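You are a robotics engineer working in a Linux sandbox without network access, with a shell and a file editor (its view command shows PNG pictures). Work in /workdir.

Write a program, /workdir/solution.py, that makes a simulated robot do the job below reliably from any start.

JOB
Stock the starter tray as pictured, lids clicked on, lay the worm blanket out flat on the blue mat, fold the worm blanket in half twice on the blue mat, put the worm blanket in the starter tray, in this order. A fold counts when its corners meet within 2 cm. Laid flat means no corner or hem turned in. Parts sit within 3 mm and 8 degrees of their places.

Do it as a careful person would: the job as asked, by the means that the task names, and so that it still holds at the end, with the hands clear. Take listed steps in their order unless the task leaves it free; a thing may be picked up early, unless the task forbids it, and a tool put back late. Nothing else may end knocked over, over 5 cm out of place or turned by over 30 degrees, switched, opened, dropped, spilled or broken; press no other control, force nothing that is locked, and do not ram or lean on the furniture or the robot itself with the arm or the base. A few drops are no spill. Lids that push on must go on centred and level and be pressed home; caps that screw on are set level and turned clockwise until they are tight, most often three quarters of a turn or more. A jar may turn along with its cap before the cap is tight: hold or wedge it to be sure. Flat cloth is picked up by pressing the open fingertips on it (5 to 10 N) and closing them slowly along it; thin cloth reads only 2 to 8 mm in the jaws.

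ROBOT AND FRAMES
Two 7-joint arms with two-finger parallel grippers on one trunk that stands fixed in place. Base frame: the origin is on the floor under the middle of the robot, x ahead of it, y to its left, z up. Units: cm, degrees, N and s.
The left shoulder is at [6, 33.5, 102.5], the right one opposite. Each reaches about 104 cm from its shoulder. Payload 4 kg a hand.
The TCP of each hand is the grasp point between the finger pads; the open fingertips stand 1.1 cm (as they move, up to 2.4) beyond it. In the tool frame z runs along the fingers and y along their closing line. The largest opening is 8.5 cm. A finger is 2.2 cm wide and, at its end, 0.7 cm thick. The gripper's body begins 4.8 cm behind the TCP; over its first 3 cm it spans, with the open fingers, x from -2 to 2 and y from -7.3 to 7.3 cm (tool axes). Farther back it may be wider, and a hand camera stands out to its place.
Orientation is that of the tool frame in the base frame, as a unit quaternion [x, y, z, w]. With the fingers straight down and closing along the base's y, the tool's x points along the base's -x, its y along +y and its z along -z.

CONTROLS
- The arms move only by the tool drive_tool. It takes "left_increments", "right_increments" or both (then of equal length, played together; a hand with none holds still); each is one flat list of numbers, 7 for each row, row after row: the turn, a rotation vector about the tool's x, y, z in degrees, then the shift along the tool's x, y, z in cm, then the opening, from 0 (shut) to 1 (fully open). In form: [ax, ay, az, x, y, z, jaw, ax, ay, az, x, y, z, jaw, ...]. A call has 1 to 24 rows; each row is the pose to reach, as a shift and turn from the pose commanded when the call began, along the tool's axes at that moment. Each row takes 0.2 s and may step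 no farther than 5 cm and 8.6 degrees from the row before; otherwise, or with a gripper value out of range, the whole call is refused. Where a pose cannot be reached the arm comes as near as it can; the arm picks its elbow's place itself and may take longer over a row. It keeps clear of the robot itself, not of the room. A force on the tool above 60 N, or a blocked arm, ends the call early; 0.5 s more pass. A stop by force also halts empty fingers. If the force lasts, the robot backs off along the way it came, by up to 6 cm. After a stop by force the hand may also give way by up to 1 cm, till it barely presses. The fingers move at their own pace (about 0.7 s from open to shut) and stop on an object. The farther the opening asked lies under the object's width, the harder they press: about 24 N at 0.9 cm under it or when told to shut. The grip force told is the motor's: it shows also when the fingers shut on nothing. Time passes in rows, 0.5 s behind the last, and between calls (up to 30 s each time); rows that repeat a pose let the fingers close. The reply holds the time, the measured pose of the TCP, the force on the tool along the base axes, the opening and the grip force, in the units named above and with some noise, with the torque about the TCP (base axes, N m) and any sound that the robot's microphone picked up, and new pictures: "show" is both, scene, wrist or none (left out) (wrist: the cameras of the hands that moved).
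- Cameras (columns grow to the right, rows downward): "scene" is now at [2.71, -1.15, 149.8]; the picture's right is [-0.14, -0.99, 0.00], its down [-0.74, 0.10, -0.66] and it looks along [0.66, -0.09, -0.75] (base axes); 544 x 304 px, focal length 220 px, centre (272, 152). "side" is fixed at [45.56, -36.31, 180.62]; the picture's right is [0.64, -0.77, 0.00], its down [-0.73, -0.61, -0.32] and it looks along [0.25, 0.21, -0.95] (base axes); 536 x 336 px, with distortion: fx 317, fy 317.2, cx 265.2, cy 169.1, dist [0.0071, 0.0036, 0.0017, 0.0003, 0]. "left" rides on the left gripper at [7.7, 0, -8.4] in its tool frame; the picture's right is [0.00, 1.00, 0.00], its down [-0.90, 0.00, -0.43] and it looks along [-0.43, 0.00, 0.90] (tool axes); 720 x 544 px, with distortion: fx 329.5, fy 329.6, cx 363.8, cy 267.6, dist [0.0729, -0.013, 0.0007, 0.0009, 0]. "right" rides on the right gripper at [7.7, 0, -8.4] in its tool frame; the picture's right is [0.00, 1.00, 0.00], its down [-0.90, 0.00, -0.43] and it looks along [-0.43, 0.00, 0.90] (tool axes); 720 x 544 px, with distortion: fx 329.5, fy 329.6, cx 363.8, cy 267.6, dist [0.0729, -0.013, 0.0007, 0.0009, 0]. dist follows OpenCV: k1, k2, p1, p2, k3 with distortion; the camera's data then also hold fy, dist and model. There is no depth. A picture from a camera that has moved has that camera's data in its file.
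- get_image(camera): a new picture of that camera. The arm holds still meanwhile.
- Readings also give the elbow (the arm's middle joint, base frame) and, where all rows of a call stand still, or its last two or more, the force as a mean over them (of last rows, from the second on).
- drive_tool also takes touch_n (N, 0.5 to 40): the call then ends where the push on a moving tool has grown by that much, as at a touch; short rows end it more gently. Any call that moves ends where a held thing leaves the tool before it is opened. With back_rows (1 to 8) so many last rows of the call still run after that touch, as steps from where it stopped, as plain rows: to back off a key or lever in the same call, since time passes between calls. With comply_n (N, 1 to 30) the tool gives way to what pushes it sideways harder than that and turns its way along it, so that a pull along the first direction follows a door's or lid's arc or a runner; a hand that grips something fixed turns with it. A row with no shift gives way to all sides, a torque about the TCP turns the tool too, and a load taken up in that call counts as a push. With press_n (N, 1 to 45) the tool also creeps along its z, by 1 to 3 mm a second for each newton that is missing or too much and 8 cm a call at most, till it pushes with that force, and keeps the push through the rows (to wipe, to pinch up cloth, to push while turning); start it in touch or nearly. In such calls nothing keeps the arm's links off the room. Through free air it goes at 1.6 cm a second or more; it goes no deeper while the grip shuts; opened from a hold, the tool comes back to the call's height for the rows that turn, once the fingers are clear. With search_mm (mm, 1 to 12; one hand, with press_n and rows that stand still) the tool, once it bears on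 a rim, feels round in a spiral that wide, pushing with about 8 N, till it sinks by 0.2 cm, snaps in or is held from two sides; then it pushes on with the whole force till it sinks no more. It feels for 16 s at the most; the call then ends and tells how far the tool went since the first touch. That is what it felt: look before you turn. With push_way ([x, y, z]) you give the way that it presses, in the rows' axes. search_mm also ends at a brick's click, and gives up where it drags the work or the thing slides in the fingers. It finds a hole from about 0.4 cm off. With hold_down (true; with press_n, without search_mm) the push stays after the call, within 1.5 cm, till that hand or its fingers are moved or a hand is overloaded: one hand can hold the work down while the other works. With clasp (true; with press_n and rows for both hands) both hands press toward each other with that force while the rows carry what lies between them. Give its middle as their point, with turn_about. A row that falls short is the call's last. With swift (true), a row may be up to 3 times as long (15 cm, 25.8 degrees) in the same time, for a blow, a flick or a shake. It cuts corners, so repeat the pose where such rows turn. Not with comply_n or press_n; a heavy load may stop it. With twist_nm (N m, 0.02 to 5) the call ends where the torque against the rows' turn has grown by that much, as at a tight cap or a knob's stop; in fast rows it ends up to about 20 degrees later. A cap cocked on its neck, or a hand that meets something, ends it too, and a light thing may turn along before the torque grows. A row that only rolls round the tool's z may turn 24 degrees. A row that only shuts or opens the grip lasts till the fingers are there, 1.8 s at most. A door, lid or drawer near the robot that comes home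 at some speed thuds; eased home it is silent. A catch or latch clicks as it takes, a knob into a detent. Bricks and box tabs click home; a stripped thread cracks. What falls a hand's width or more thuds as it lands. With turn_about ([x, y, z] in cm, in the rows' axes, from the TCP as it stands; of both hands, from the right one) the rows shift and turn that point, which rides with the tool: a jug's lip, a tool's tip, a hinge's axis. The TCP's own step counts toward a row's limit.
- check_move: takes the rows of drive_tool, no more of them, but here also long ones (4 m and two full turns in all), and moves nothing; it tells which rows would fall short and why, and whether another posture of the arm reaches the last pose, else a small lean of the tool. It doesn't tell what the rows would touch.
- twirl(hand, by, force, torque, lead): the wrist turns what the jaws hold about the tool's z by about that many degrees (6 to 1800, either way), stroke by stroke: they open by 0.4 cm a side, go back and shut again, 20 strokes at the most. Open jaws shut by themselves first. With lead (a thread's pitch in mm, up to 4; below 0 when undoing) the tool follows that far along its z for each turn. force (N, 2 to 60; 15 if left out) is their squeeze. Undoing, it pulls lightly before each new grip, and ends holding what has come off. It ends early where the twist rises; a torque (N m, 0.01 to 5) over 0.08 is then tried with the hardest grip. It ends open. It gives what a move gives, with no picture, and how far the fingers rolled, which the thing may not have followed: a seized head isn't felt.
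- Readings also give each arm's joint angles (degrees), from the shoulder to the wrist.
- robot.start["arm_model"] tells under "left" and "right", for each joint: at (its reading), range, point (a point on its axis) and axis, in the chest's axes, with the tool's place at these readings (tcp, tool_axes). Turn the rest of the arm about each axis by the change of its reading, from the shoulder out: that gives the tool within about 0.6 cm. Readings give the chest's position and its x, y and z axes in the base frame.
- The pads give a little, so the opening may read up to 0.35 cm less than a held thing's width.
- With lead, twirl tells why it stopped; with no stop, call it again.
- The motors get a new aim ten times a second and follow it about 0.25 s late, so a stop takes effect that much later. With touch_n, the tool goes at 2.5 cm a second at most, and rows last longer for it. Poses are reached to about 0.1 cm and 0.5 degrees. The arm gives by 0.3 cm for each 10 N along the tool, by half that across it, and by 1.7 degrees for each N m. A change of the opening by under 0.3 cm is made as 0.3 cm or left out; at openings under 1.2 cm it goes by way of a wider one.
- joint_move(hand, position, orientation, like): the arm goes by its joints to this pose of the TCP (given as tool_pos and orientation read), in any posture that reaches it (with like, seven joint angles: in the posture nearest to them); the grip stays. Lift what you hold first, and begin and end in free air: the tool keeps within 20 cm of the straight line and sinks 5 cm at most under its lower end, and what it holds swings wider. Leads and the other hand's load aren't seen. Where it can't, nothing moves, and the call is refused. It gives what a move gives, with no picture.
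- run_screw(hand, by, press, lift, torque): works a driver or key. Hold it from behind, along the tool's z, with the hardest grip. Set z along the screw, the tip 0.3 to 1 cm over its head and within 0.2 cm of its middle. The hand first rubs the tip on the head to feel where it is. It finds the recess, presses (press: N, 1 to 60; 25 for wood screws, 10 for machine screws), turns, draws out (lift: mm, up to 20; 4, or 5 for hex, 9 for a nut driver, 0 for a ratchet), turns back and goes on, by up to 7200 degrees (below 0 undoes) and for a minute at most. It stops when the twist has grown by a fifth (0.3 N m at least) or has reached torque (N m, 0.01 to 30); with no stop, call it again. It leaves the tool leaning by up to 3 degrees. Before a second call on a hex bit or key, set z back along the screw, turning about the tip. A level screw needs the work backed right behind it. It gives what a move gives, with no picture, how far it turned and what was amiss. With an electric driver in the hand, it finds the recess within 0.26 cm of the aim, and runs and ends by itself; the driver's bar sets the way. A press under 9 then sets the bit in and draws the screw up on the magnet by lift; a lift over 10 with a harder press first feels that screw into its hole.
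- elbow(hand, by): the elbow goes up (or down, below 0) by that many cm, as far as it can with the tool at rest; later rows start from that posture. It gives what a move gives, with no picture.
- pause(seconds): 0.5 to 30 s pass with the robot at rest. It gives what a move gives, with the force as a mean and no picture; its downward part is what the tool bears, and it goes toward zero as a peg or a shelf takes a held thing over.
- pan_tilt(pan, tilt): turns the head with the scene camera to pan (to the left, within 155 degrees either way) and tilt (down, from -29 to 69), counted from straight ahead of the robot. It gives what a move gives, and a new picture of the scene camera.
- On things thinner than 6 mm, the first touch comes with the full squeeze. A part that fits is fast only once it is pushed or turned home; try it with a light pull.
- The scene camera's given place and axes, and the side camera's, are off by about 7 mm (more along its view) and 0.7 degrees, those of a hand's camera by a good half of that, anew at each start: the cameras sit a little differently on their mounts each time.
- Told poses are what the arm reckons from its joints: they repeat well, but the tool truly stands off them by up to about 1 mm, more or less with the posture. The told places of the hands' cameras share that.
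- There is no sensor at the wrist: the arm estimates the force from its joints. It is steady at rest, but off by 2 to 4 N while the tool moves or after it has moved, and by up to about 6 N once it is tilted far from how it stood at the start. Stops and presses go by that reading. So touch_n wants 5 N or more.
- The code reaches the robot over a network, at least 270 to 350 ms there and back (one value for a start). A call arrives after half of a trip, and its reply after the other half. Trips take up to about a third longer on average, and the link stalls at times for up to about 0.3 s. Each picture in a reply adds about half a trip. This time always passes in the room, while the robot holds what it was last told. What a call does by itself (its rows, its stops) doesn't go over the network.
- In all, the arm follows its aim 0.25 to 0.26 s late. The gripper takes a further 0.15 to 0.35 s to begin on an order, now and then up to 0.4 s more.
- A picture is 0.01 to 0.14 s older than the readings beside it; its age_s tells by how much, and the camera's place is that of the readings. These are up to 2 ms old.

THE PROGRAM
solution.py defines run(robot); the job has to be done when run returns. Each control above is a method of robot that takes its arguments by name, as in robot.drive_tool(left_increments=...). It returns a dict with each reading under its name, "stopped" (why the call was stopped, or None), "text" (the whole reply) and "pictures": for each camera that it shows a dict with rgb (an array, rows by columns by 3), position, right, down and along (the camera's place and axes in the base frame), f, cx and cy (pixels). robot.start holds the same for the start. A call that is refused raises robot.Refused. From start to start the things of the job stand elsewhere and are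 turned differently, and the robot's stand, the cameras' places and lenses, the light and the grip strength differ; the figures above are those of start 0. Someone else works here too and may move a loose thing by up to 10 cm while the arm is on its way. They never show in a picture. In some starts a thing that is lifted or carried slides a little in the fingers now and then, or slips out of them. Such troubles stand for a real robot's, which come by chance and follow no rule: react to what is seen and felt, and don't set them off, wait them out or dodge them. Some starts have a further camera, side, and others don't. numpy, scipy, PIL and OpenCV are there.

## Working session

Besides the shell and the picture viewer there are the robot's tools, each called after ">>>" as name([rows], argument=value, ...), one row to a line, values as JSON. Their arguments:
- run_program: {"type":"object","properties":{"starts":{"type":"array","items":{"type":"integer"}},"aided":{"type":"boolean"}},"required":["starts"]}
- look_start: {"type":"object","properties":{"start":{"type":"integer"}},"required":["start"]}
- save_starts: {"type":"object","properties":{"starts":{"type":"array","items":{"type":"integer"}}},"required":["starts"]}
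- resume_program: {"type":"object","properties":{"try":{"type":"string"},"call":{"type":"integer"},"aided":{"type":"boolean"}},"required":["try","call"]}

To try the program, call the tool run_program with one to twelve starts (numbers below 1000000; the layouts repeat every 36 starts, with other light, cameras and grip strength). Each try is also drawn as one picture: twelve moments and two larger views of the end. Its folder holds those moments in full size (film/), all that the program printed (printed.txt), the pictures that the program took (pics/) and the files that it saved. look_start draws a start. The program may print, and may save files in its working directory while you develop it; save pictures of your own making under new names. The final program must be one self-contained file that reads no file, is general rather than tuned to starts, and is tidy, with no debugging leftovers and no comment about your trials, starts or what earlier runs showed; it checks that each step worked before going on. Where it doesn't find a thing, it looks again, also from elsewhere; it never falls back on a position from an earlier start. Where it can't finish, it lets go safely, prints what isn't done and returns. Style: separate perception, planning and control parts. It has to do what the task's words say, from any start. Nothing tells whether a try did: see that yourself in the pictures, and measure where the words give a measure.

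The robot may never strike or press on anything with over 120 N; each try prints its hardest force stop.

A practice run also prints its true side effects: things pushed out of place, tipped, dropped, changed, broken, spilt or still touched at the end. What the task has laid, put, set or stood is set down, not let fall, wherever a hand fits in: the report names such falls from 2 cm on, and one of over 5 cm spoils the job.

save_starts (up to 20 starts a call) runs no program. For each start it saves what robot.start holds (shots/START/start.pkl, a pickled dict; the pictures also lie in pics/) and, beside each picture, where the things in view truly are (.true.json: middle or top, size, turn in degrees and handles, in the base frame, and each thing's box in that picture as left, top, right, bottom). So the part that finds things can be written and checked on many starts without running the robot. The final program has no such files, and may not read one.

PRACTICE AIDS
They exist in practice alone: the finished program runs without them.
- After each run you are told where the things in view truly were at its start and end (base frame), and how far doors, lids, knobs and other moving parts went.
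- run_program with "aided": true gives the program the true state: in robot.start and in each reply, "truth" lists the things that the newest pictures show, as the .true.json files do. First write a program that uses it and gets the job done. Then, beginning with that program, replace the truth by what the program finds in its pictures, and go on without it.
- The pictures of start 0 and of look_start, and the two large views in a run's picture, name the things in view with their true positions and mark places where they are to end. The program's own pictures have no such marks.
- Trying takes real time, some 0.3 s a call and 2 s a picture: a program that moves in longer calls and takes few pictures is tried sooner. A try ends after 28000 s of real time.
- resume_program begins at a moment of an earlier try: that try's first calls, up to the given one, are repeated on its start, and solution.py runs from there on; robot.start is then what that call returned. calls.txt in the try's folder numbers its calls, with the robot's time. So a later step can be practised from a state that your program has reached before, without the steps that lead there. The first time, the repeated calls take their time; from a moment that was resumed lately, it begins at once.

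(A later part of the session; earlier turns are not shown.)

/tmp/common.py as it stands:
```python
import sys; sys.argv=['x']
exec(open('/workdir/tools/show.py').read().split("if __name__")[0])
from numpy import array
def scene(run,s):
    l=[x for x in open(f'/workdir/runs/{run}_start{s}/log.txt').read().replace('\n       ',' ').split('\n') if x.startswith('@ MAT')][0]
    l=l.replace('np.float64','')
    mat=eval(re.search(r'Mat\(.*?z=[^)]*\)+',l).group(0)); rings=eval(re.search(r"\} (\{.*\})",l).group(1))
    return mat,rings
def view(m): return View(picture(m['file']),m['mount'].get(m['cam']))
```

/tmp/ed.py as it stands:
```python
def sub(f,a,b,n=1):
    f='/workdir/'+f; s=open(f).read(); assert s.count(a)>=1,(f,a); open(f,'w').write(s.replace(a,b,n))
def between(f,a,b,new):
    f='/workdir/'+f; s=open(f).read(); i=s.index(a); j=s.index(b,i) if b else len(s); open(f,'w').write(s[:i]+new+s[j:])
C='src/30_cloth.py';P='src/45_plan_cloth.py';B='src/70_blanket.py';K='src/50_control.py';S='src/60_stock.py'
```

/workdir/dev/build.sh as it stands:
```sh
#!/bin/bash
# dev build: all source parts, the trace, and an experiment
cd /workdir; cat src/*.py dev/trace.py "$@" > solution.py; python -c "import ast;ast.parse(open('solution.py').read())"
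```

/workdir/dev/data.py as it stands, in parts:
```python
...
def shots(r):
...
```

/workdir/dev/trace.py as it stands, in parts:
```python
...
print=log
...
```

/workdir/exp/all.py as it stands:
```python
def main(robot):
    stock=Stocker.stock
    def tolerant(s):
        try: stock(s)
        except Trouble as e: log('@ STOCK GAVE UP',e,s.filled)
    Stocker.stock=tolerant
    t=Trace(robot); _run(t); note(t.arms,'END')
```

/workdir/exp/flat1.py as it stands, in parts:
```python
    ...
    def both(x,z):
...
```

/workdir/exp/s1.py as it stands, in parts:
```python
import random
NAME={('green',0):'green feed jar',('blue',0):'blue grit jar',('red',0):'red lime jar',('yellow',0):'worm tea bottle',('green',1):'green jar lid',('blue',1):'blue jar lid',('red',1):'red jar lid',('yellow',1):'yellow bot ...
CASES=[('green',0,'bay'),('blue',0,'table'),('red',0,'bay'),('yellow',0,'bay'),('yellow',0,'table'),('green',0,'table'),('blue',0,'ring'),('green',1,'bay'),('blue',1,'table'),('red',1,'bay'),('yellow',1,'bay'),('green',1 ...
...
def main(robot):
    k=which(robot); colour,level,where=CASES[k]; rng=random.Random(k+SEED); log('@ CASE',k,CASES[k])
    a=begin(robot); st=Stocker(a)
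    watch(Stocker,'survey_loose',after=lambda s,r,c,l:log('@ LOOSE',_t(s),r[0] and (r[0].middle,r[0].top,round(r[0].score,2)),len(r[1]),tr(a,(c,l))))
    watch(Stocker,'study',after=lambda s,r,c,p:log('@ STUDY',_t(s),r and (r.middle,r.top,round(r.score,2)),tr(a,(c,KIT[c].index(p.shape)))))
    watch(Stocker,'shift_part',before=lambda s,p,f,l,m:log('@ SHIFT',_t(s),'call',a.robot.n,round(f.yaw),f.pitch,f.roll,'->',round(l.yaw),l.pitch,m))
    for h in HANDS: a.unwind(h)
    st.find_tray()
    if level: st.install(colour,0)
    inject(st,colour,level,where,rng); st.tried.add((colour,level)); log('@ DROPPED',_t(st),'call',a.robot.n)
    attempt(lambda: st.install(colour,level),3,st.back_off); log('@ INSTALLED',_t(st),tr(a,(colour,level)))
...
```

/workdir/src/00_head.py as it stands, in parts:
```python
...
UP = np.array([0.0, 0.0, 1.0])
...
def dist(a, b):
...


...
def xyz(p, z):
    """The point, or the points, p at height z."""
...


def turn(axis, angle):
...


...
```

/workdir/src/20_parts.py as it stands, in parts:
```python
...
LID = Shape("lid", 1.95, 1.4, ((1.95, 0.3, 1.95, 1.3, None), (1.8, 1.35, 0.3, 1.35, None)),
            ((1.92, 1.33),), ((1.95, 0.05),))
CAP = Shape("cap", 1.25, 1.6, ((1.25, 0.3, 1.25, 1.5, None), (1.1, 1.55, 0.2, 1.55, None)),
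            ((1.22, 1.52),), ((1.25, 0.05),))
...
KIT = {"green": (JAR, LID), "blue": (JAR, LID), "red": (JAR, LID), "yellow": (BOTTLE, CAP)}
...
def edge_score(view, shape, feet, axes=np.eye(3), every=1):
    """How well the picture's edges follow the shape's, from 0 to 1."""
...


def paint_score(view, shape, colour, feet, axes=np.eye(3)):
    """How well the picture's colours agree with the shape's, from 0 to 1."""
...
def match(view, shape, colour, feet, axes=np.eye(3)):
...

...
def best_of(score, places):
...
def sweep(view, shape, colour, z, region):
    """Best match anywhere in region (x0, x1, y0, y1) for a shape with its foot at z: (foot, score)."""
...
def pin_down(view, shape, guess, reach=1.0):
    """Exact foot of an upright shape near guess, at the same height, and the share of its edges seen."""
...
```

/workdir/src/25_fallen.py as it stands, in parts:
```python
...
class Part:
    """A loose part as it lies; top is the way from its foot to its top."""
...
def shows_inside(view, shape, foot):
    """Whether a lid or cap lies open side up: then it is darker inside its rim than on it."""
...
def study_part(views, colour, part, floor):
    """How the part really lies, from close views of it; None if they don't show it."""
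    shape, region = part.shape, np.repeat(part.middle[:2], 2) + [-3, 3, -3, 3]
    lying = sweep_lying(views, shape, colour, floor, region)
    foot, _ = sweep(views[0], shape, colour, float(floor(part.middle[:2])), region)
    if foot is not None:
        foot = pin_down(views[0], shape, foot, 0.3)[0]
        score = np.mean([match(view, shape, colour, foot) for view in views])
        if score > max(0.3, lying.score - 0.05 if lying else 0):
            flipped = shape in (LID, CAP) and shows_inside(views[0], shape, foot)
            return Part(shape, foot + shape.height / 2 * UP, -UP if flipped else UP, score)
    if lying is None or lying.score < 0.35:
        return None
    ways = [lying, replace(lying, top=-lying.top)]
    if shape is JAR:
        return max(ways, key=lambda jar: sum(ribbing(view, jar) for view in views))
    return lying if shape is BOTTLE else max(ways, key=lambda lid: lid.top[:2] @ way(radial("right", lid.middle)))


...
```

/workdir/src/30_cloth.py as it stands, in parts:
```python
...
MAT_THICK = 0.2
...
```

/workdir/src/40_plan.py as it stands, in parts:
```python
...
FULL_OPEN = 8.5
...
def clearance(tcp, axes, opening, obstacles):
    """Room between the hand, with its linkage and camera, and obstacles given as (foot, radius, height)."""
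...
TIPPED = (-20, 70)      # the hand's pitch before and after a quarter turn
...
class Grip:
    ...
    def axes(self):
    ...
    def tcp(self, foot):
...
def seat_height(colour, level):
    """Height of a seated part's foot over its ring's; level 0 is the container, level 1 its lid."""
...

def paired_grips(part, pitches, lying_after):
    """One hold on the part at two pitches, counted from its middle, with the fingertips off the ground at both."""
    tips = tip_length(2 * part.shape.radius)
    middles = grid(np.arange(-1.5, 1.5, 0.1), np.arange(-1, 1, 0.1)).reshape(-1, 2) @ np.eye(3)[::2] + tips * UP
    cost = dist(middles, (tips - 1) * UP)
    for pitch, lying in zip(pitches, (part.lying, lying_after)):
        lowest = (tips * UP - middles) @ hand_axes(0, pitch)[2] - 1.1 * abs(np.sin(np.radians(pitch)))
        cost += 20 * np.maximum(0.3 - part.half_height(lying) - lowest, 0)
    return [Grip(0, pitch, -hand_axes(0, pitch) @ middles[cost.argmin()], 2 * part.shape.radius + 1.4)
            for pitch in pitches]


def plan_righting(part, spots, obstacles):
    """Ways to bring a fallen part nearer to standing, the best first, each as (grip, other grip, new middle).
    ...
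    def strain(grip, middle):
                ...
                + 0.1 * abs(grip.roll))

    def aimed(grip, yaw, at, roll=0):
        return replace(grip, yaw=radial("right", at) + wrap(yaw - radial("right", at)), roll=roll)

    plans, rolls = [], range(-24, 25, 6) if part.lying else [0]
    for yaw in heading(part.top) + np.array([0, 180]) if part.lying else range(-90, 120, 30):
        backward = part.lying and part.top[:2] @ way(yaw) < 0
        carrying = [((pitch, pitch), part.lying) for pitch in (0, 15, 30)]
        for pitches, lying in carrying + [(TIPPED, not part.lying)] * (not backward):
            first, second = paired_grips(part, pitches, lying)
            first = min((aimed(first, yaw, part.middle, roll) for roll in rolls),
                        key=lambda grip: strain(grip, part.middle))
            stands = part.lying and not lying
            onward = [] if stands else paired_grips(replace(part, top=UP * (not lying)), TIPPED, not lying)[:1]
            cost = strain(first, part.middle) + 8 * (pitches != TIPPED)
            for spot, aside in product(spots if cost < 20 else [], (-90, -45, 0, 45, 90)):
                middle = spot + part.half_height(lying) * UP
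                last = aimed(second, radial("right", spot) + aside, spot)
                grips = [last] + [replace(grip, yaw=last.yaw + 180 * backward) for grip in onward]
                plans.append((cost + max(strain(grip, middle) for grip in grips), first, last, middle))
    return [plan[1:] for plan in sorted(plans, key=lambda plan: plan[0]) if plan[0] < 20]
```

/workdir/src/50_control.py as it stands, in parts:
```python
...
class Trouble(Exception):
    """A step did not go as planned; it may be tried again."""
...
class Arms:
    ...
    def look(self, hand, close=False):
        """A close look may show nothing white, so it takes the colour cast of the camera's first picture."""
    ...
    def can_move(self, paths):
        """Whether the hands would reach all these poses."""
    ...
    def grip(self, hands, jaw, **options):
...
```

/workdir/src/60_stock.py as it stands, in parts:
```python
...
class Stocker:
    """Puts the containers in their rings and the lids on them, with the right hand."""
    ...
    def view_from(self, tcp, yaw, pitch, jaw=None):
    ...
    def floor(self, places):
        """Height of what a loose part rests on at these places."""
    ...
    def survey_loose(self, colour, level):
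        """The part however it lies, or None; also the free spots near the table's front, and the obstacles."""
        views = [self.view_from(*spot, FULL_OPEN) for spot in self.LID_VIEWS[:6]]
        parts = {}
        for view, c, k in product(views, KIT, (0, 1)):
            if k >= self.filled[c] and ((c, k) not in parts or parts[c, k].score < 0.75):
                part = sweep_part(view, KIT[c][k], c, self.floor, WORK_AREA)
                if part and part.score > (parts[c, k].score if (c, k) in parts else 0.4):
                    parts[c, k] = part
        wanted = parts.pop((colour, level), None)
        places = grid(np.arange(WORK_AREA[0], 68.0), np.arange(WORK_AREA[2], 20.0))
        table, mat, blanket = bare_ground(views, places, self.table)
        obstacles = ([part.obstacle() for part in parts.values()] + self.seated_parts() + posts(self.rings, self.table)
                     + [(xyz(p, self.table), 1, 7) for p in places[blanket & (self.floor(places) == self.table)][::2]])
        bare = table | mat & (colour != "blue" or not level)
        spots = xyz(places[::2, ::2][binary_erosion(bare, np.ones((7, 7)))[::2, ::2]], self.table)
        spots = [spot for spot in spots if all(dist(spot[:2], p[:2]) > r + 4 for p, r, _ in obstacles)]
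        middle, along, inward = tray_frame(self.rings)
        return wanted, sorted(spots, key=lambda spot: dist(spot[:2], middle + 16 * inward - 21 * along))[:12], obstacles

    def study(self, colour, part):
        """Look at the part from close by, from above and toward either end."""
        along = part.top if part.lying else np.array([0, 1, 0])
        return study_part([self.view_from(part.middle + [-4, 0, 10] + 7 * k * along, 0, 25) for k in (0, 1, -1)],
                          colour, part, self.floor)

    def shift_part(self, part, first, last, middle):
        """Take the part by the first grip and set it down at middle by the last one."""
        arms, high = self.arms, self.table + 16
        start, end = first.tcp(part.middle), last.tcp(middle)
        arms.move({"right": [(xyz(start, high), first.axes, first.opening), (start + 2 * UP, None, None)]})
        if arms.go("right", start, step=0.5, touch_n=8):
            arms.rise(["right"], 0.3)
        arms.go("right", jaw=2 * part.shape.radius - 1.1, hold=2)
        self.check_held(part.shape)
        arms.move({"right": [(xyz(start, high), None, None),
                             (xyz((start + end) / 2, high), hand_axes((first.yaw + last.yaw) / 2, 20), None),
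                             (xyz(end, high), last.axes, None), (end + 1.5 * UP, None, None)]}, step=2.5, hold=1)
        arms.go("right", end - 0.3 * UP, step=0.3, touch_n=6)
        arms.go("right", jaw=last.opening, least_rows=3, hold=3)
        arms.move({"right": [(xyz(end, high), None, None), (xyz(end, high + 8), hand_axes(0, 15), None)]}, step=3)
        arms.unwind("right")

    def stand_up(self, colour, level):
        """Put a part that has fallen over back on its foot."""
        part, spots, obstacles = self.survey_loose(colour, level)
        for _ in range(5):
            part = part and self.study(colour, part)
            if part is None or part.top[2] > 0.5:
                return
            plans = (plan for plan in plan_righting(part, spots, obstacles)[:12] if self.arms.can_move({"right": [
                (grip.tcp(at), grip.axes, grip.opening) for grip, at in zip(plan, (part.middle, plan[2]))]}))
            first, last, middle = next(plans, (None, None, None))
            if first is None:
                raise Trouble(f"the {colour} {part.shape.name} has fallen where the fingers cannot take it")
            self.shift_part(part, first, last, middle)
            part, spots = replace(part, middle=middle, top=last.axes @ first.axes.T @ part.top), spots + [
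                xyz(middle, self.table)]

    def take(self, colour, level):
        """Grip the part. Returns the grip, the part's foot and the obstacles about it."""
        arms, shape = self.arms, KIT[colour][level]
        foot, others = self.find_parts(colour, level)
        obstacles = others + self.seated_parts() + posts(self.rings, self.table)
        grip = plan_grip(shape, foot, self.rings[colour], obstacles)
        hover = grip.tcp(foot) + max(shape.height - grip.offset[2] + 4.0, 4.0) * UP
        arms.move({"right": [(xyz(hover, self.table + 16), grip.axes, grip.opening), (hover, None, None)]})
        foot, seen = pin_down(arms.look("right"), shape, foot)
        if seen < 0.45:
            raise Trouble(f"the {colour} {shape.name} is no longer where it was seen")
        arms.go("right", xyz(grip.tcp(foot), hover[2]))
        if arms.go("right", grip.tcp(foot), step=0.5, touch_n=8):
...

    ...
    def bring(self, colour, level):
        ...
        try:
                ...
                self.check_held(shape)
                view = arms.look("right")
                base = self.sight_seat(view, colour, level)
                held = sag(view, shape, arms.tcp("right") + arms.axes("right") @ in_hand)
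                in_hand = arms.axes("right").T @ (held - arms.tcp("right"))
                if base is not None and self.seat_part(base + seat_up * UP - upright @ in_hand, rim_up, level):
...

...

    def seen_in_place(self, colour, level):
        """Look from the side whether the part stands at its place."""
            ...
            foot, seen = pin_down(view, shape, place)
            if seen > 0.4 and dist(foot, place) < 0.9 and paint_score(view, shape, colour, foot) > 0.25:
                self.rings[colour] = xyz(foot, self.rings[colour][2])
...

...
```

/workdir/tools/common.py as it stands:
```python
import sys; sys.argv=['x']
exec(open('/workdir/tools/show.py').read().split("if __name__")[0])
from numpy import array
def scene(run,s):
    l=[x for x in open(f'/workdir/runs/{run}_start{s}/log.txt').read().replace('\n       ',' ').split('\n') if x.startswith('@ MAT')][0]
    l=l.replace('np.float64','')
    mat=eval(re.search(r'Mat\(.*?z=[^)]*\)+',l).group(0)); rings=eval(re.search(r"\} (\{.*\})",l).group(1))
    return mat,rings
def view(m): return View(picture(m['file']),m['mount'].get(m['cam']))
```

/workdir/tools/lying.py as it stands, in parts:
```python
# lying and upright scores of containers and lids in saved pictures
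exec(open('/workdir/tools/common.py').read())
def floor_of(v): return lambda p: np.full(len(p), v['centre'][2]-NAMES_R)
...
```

View /workdir/v/a.png

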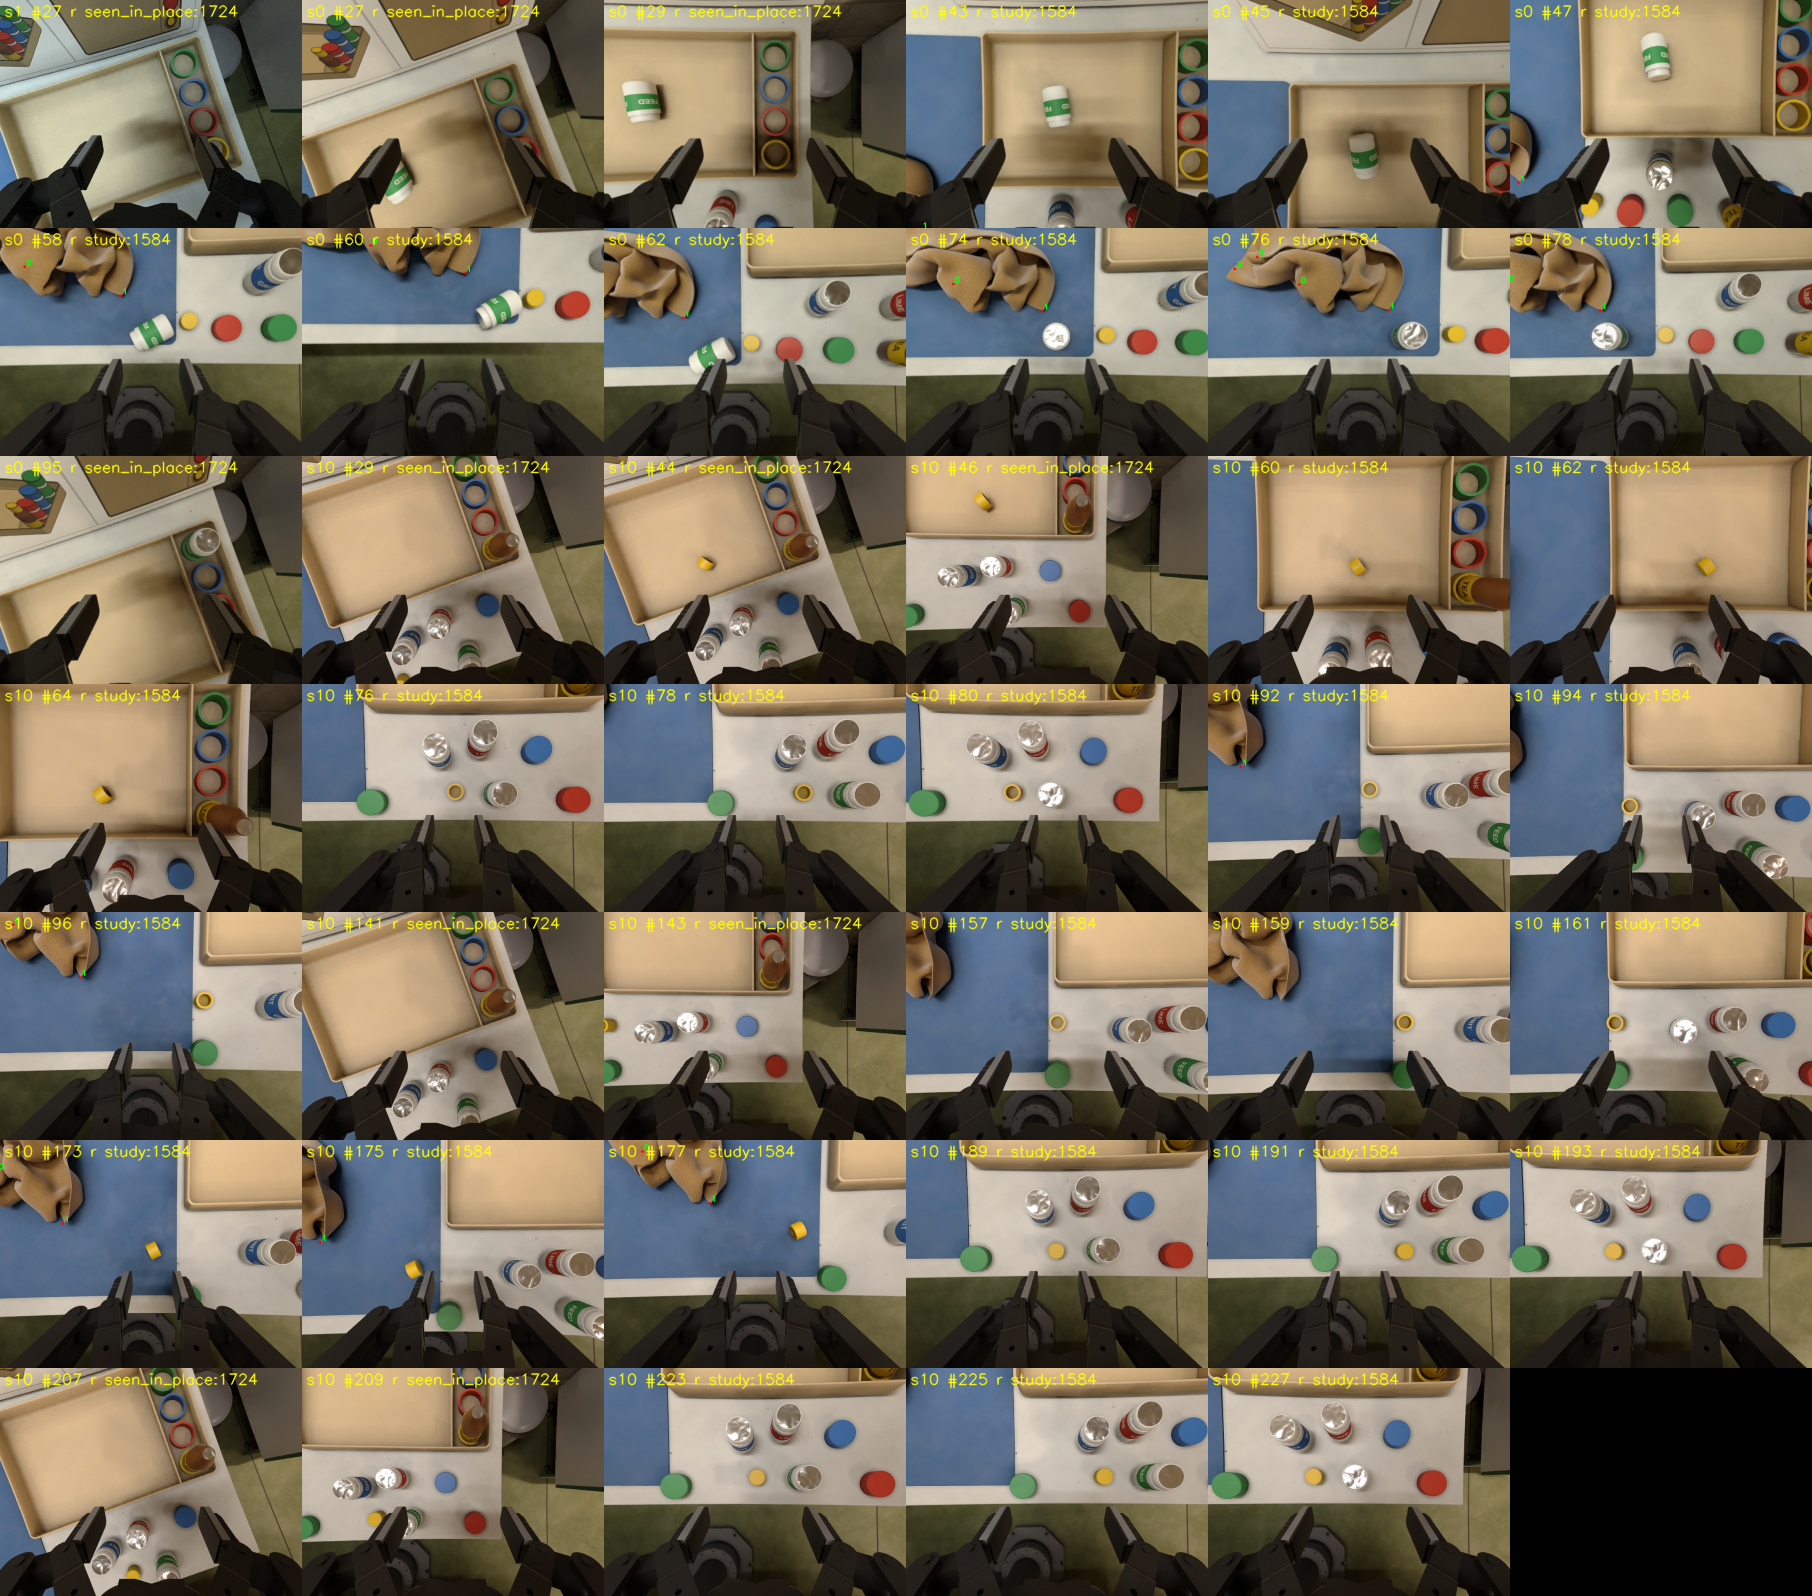

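```bash
cd /workdir && dev/build.sh exp/all.py && cat > /tmp/b.py <<'EOF'
exec(open('/workdir/tools/common.py').read())
import glob
NAME={('green',0):'green feed jar',('blue',0):'blue grit jar',('red',0):'red lime jar',('yellow',0):'worm tea bottle',('green',1):'green jar lid',('blue',1):'blue jar lid',('red',1):'red jar lid',('yellow',1):'yellow bottle cap'}
R={'green':[85.7,-42.76],'blue':[80.6,-42.76],'red':[75.5,-42.76],'yellow':[70.4,-42.76]}
from multiprocessing import Pool
def one(r):
    out=[]
    for m in shots(r):
        if not m['who'].startswith('seen_in_place'): continue
        v=view(m)
        # which part is looked at: from the camera place
        best=min(((dist(v.place[:2]-v.place[:2]*0,np.array(R[c])+sh+turn(UP,yaw)[:2,:2]@[3.43,0]),c,i) for c in R for i,(sh,yaw) in enumerate((((-4,9),-20),((-12,3),0)))))
        c=best[1]
        for level in (0,1):
            shape=KIT[c][level]; place=xyz(np.array(R[c]),74.35+seat_height(c,level))
            t=m['T'].get(NAME[c,level]); there=bool(t and dist(t['centre'][:2],place[:2])<1.5 and t['tilt']<20)
            cont=m['T'].get(NAME[c,0]); lid=m['T'].get(NAME[c,1])
            if level==0 and lid and dist(lid['centre'][:2],place[:2])<1.5: continue
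            if level==1 and not(cont and dist(cont['centre'][:2],place[:2])<1.5): continue
            foot,seen=pin_down(v,shape,place)
            out.append((r,m['n'],c,level,best[2],there,seen,dist(foot,place),paint_score(v,shape,c,foot),edge_score(v,shape,foot)))
    return out
runs=[r.split('/')[-1] for r in sorted(glob.glob('/workdir/runs/034_start*')+glob.glob('/workdir/runs/030_start*'))]
with Pool(8) as p: O=sum(p.map(one,runs),[])
for level in (0,1):
  for k in (0,1):
    for there in (True,False):
        X=[o for o in O if o[3]==level and o[5]==there and o[4]==k]
        if X:
            A=np.array([o[6:] for o in X]); print(level,k,there,len(X),'seen,dist,paint,edge min',A.min(0).round(2),'max',A.max(0).round(2))
            if there: print('    low',[(o[0][-2:],o[1],o[2],np.round(o[6:],2).tolist()) for o in sorted(X,key=lambda o:o[6]*o[8])[:3]])
            else: print('    high',[(o[0][-2:],o[1],o[2],np.round(o[6:],2).tolist()) for o in sorted(X,key=lambda o:-o[6]*o[8])[:3]])
EOF
python /tmp/b.py; nproc
```

```text
0 0 True 69 seen,dist,paint,edge min [0.56 0.   0.41 0.59] max [0.99 0.52 0.78 0.83]
    low [('45', 80, 'yellow', [0.56, 0.16, 0.55, 0.65]), ('42', 80, 'yellow', [0.56, 0.03, 0.6, 0.65]), ('40', 98, 'yellow', [0.65, 0.15, 0.53, 0.63])]
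0 0 False 17 seen,dist,paint,edge min [0.33 0.17 0.04 0.5 ] max [0.73 1.   0.66 0.65]
    high [('10', 141, 'yellow', [0.73, 0.17, 0.66, 0.65]), ('t1', 27, 'blue', [0.47, 0.79, 0.38, 0.6]), ('t6', 27, 'blue', [0.46, 0.85, 0.37, 0.6])]
0 1 True 16 seen,dist,paint,edge min [0.65 0.06 0.53 0.61] max [0.96 0.64 0.78 0.85]
    low [('10', 46, 'yellow', [0.67, 0.1, 0.53, 0.61]), ('10', 209, 'yellow', [0.69, 0.16, 0.54, 0.62]), ('44', 151, 'yellow', [0.68, 0.08, 0.61, 0.68])]
0 1 False 16 seen,dist,paint,edge min [0.25 0.16 0.06 0.52] max [0.66 1.17 0.56 0.63]
    high [('10', 143, 'yellow', [0.66, 0.16, 0.56, 0.63]), ('39', 112, 'green', [0.37, 0.89, 0.34, 0.52]), ('39', 52, 'green', [0.37, 0.91, 0.34, 0.52])]
1 0 True 42 seen,dist,paint,edge min [0.58 0.02 0.97 0.64] max [0.98 0.53 0.99 0.81]
    low [('38', 132, 'blue', [0.58, 0.37, 0.98, 0.67]), ('38', 113, 'green', [0.61, 0.44, 0.98, 0.66]), ('38', 151, 'red', [0.66, 0.53, 0.99, 0.69])]
1 0 False 69 seen,dist,paint,edge min [0.17 0.15 0.   0.36] max [0.7  1.4  0.13 0.67]
    high [('46', 46, 'blue', [0.63, 0.64, 0.12, 0.64]), ('36', 63, 'red', [0.51, 0.73, 0.13, 0.61]), ('40', 81, 'red', [0.7, 0.56, 0.1, 0.62])]
1 1 False 16 seen,dist,paint,edge min [0.42 0.21 0.   0.5 ] max [0.7  1.33 0.1  0.7 ]
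    high [('t7', 48, 'green', [0.57, 0.69, 0.1, 0.67]), ('t8', 73, 'blue', [0.68, 0.72, 0.07, 0.69]), ('43', 243, 'green', [0.62, 0.71, 0.08, 0.67])]
2
```

```bash
cd /workdir && cat > /tmp/e2.py <<'EOF'
exec(open('/tmp/ed.py').read())
A='src/40_plan.py'; F='src/25_fallen.py'
sub(S,'if seen > 0.4 and dist(foot, place) < 0.9 and paint_score(view, shape, colour, foot) > 0.25:','if dist(foot, place) < 0.9 and seen * paint_score(view, shape, colour, foot) > 0.235:')
between(S,'    def study(self, colour, part):','    def shift_part(','''    def study(self, colour, part):
        """Look at the part from close by, from above and toward either end."""
        along = part.top if part.lying else np.array([0, 1, 0])
        views = [self.view_from(part.middle + [-4, 0, 11] + 7 * k * along, 0, 25, FULL_OPEN) for k in (0, 1, -1)]
        return study_part(views, colour, part, self.floor)

''')
between(S,'    def stand_up(','    def take(','''    def stand_up(self, colour, level):
        """Put a part that has fallen over back on its foot."""
        part, spots, obstacles = self.survey_loose(colour, level)
        part, name = part and self.study(colour, part), f"the {colour} {KIT[colour][level].name}"
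        for _ in range(6):
            if part is None or part.top[2] > 0.5:
                return
            plans = (plan for plan in plan_righting(part, spots, obstacles)[:12] if self.arms.can_move({"right": [
                (grip.tcp(at), grip.axes, grip.opening) for grip, at in zip(plan, (part.middle, plan[2]))]}))
            first, last, middle = next(plans, (None, None, None))
            if first is None:
                break
            self.shift_part(part, first, last, middle)
            part = self.study(colour, replace(part, middle=middle, top=last.axes @ first.axes.T @ part.top))
            if part is None:
                break
        raise Trouble(f"{name} could not be put back on its foot")

''')
sub(S,'''        bare = table | mat & (colour != "blue" or not level)
        spots = xyz(places[::2, ::2][binary_erosion(bare, np.ones((7, 7)))[::2, ::2]], self.table)
        spots = [spot for spot in spots if all(dist(spot[:2], p[:2]) > r + 4 for p, r, _ in obstacles)]
''','''        spots = [xyz(spot, z) for bare, z in ((table, self.table), (mat & (colour != "blue"), self.table + MAT_THICK))
                 for spot in places[::2, ::2][binary_erosion(bare, np.ones((7, 7)))[::2, ::2]]
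                 if all(dist(spot, p[:2]) > r + 4 for p, r, _ in obstacles)]
''')
sub(S,'''        foot, seen = pin_down(arms.look("right"), shape, foot)
        if seen < 0.45:
''','''        view = arms.look("right")
        foot, seen = pin_down(view, shape, foot)
        if seen < 0.45 and paint_score(view, shape, colour, foot) < 0.85:
''')
between(F,'    foot, _ = sweep(views[0], shape, colour, float(floor(part.middle[:2])), region)','    if lying is None or','''    feet = [sweep(view, shape, colour, float(floor(part.middle[:2])), region)[0] for view in views]
    feet = np.array([pin_down(views[0], shape, foot, 0.3)[0] for foot in feet if foot is not None])
    if len(feet):
        foot, score = best_of(lambda p: np.mean([match(view, shape, colour, p) for view in views], axis=0), feet)
        if score > max(0.25, lying.score - 0.05 if lying else 0):
            flipped = shape in (LID, CAP) and shows_inside(views[0], shape, foot)
            return Part(shape, foot + shape.height / 2 * UP, -UP if flipped else UP, score)
''')
sub(A,'''def paired_grips(part, pitches, lying_after):
    """One hold on the part at two pitches, counted from its middle, with the fingertips off the ground at both."""
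''','''def paired_grips(part, pitches, lying_after, ahead=0.0, bite=1.0):
    """One hold on the part at two pitches, counted from its middle, with the fingertips off the ground at both.

    If there is room, the fingers stand so far ahead of the middle and their tips by bite beyond it.
    """
''')
sub(A,'cost = dist(middles, (tips - 1) * UP)','cost = dist(middles, (ahead, 0, tips - bite))')
sub(A,'''        carrying = [((pitch, pitch), part.lying) for pitch in (0, 15, 30)]
        for pitches, lying in carrying + [(TIPPED, not part.lying)] * (not backward):
            first, second = paired_grips(part, pitches, lying)
''','''        holds = [((pitch, pitch), part.lying, 0, 1) for pitch in (0, 15, 30)]
        holds += [((0, 0), True, k * part.shape.height / 4, 0.3) for k in (-1, 0, 1) if part.lying]
        for pitches, lying, ahead, bite in holds + [(TIPPED, not part.lying, 0, 1)] * (not backward):
            first, second = paired_grips(part, pitches, lying, ahead, bite)
''')
sub(A,'cost = strain(first, part.middle) + 8 * (pitches != TIPPED)','cost = strain(first, part.middle) + 8 * (pitches != TIPPED) + 4 * (1 - bite)')
sub(A,'spots if cost < 20 else []','spots if cost < 30 else []'); sub(A,'if plan[0] < 20]','if plan[0] < 30]')
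EOF
python /tmp/e2.py; dev/build.sh exp/all.py; cat > /tmp/c.py <<'EOF'
exec(open('/workdir/tools/common.py').read())
NAME={('green',0):'green feed jar',('blue',0):'blue grit jar',('red',0):'red lime jar',('yellow',0):'worm tea bottle',('green',1):'green jar lid',('blue',1):'blue jar lid',('red',1):'red jar lid',('yellow',1):'yellow bottle cap'}
R={'green':[85.7,-42.76],'blue':[80.6,-42.76],'red':[75.5,-42.76],'yellow':[70.4,-42.76]}
CASES=[('green',0),('blue',0),('red',0),('yellow',0),('yellow',0),('green',0),('blue',0),('green',1),('blue',1),('red',1),('yellow',1),('green',1)]
st=Stocker(None); st.rings={c:xyz(np.array(p),74.35) for c,p in R.items()}; st.table=74.0
for k in (0,2,3,4,6,7,8,10):
    c,l=CASES[k]; S=[m for m in shots(f'034_start{k}') if m['who'].startswith('study')]
    for i in range(0,len(S),3):
        t=S[i]['T'][NAME[c,l]]
        if t['tilt'] in range(80,100) and k!=10: continue
        V=[view(m) for m in S[i:i+3]]; t0=time.time()
        p=study_part(V,c,Part(KIT[c][l],np.array(t['centre'])+[0.5,-0.5,0],UP,1),st.floor)
        print(k,S[i]['n'],t['centre'],t['tilt'],p and (p.middle.round(1),p.top.round(1),round(p.score,2)),'%.0fs'%(time.time()-t0))
k=5; c,l=CASES[k]; S=[m for m in shots(f'034_start{k}') if m['who'].startswith('survey_loose')][:6]; it=iter(S); st.view_from=lambda *a:view(next(it))
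part,spots,obs=st.survey_loose(c,l); part=replace(part,top=-part.top); t0=time.time(); P=plan_righting(part,spots,obs); print(np.array(spots).round(1).tolist())
print(len(P),time.time()-t0,[(round(a.yaw),a.pitch,a.roll,a.offset.round(1),clearance(a.tcp(part.middle),a.axes,a.opening,obs).round(2),round(b.yaw),b.pitch,m.round(1).tolist()) for a,b,m in P[:2]])
for m in shots('034_start8'):
    if m['who'].startswith('take'):
        v=view(m); f,s=pin_down(v,LID,np.array([57.6,-29.9,74.0])); print(m['n'],f,s,paint_score(v,LID,'blue',f))
EOF
python /tmp/c.py
```

```text
0 74 [56.8, -5.9, 76.9] 0 (array([56.9, -5.9, 76.8]), array([0., 0., 1.]), np.float64(0.31)) 0s
2 74 [57.0, -12.4, 76.9] 7 None 0s
2 109 [57.5, -13.7, 76.7] 0 (array([ 57.6, -13.6,  76.8]), array([0., 0., 1.]), np.float64(0.35)) 0s
3 75 [58.8, -9.8, 78.4] 0 None 0s
4 77 [61.1, -40.0, 78.2] 0 None 0s
6 75 [63.5, -9.8, 76.9] 0 (array([63.5, -9.8, 76.8]), array([0., 0., 1.]), np.float64(0.27)) 1s
7 78 [55.0, -26.0, 74.7] 180 (array([ 55. , -26. ,  74.7]), array([-0., -0., -1.]), np.float64(0.65)) 1s
7 110 [55.0, -26.1, 74.7] 0 (array([ 54.9, -26.1,  74.7]), array([0., 0., 1.]), np.float64(0.77)) 1s
8 57 [57.6, -29.9, 75.5] 26 (array([ 57.8, -29.9,  74.7]), array([0., 0., 1.]), np.float64(0.58)) 1s
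8 87 [57.6, -29.9, 75.5] 26 (array([ 57.8, -29.8,  74.7]), array([0., 0., 1.]), np.float64(0.58)) 1s
8 117 [57.6, -29.9, 75.5] 26 (array([ 57.8, -29.8,  74.7]), array([0., 0., 1.]), np.float64(0.58)) 1s
10 60 [73.4, -26.7, 75.6] 90 (array([ 73.4, -26.7,  75.6]), array([ 0.6, -0.8, -0. ]), np.float64(0.74)) 0s
10 76 [55.1, -26.1, 74.8] 180 (array([ 55.1, -26.1,  74.8]), array([-0., -0., -1.]), np.float64(0.5)) 0s
10 92 [61.5, -13.4, 74.8] 180 (array([ 61.6, -13.4,  74.8]), array([-0., -0., -1.]), np.float64(0.48)) 0sTraceback (most recent call last):
  File "/tmp/c.py", line 9, in <module>
    t=S[i]['T'][NAME[c,l]]
      ~~~~~~~~~^^^^^^^^^^^
KeyError: 'yellow bottle cap'
```

```bash
cd /workdir && cat > /tmp/e3.py <<'EOF'
exec(open('/tmp/ed.py').read())
sub(S,'''            part = self.study(colour, replace(part, middle=middle, top=last.axes @ first.axes.T @ part.top))
            if part is None:
                break
''','''            part = replace(part, middle=middle, top=last.axes @ first.axes.T @ part.top)
            seen = self.study(colour, part)
            if seen is None and part.top[2] < 0.5:
                break
            part = seen
''')
EOF
python /tmp/e3.py; dev/build.sh exp/all.py; sed -i 's/for k in (0,2,3,4,6,7,8,10):/for k in ():/' /tmp/c.py; python /tmp/c.py
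```

```text
[[63.0, -20.0, 74.0], [61.0, -18.0, 74.0], [63.0, -18.0, 74.0], [61.0, -16.0, 74.0], [63.0, -16.0, 74.0], [59.0, -8.0, 74.2], [61.0, -8.0, 74.2], [63.0, -8.0, 74.2], [57.0, -6.0, 74.2], [59.0, -6.0, 74.2], [61.0, -6.0, 74.2], [63.0, -6.0, 74.2]]
121 0.918571949005127 [(-20, 0, 0, array([1.4, 0. , 1.9]), np.float64(-0.49), -64, 0, [59.0, -8.0, 76.0]), (-20, 0, 0, array([1.4, 0. , 1.9]), np.float64(-0.49), -65, 0, [61.0, -8.0, 76.0])]
18 [ 57.67 -29.24  74.  ] 0.18181818181818182 0.0
22 [ 57.09 -30.06  74.  ] 0.0 0.0
65 [ 57.61 -30.01  74.  ] 0.3928571428571429 0.9738314491159612
95 [ 57.6  -30.03  74.  ] 0.42105263157894735 0.9769771571253355
125 [ 57.5  -30.06  74.  ] 0.4310344827586207 0.9905814983606225
```

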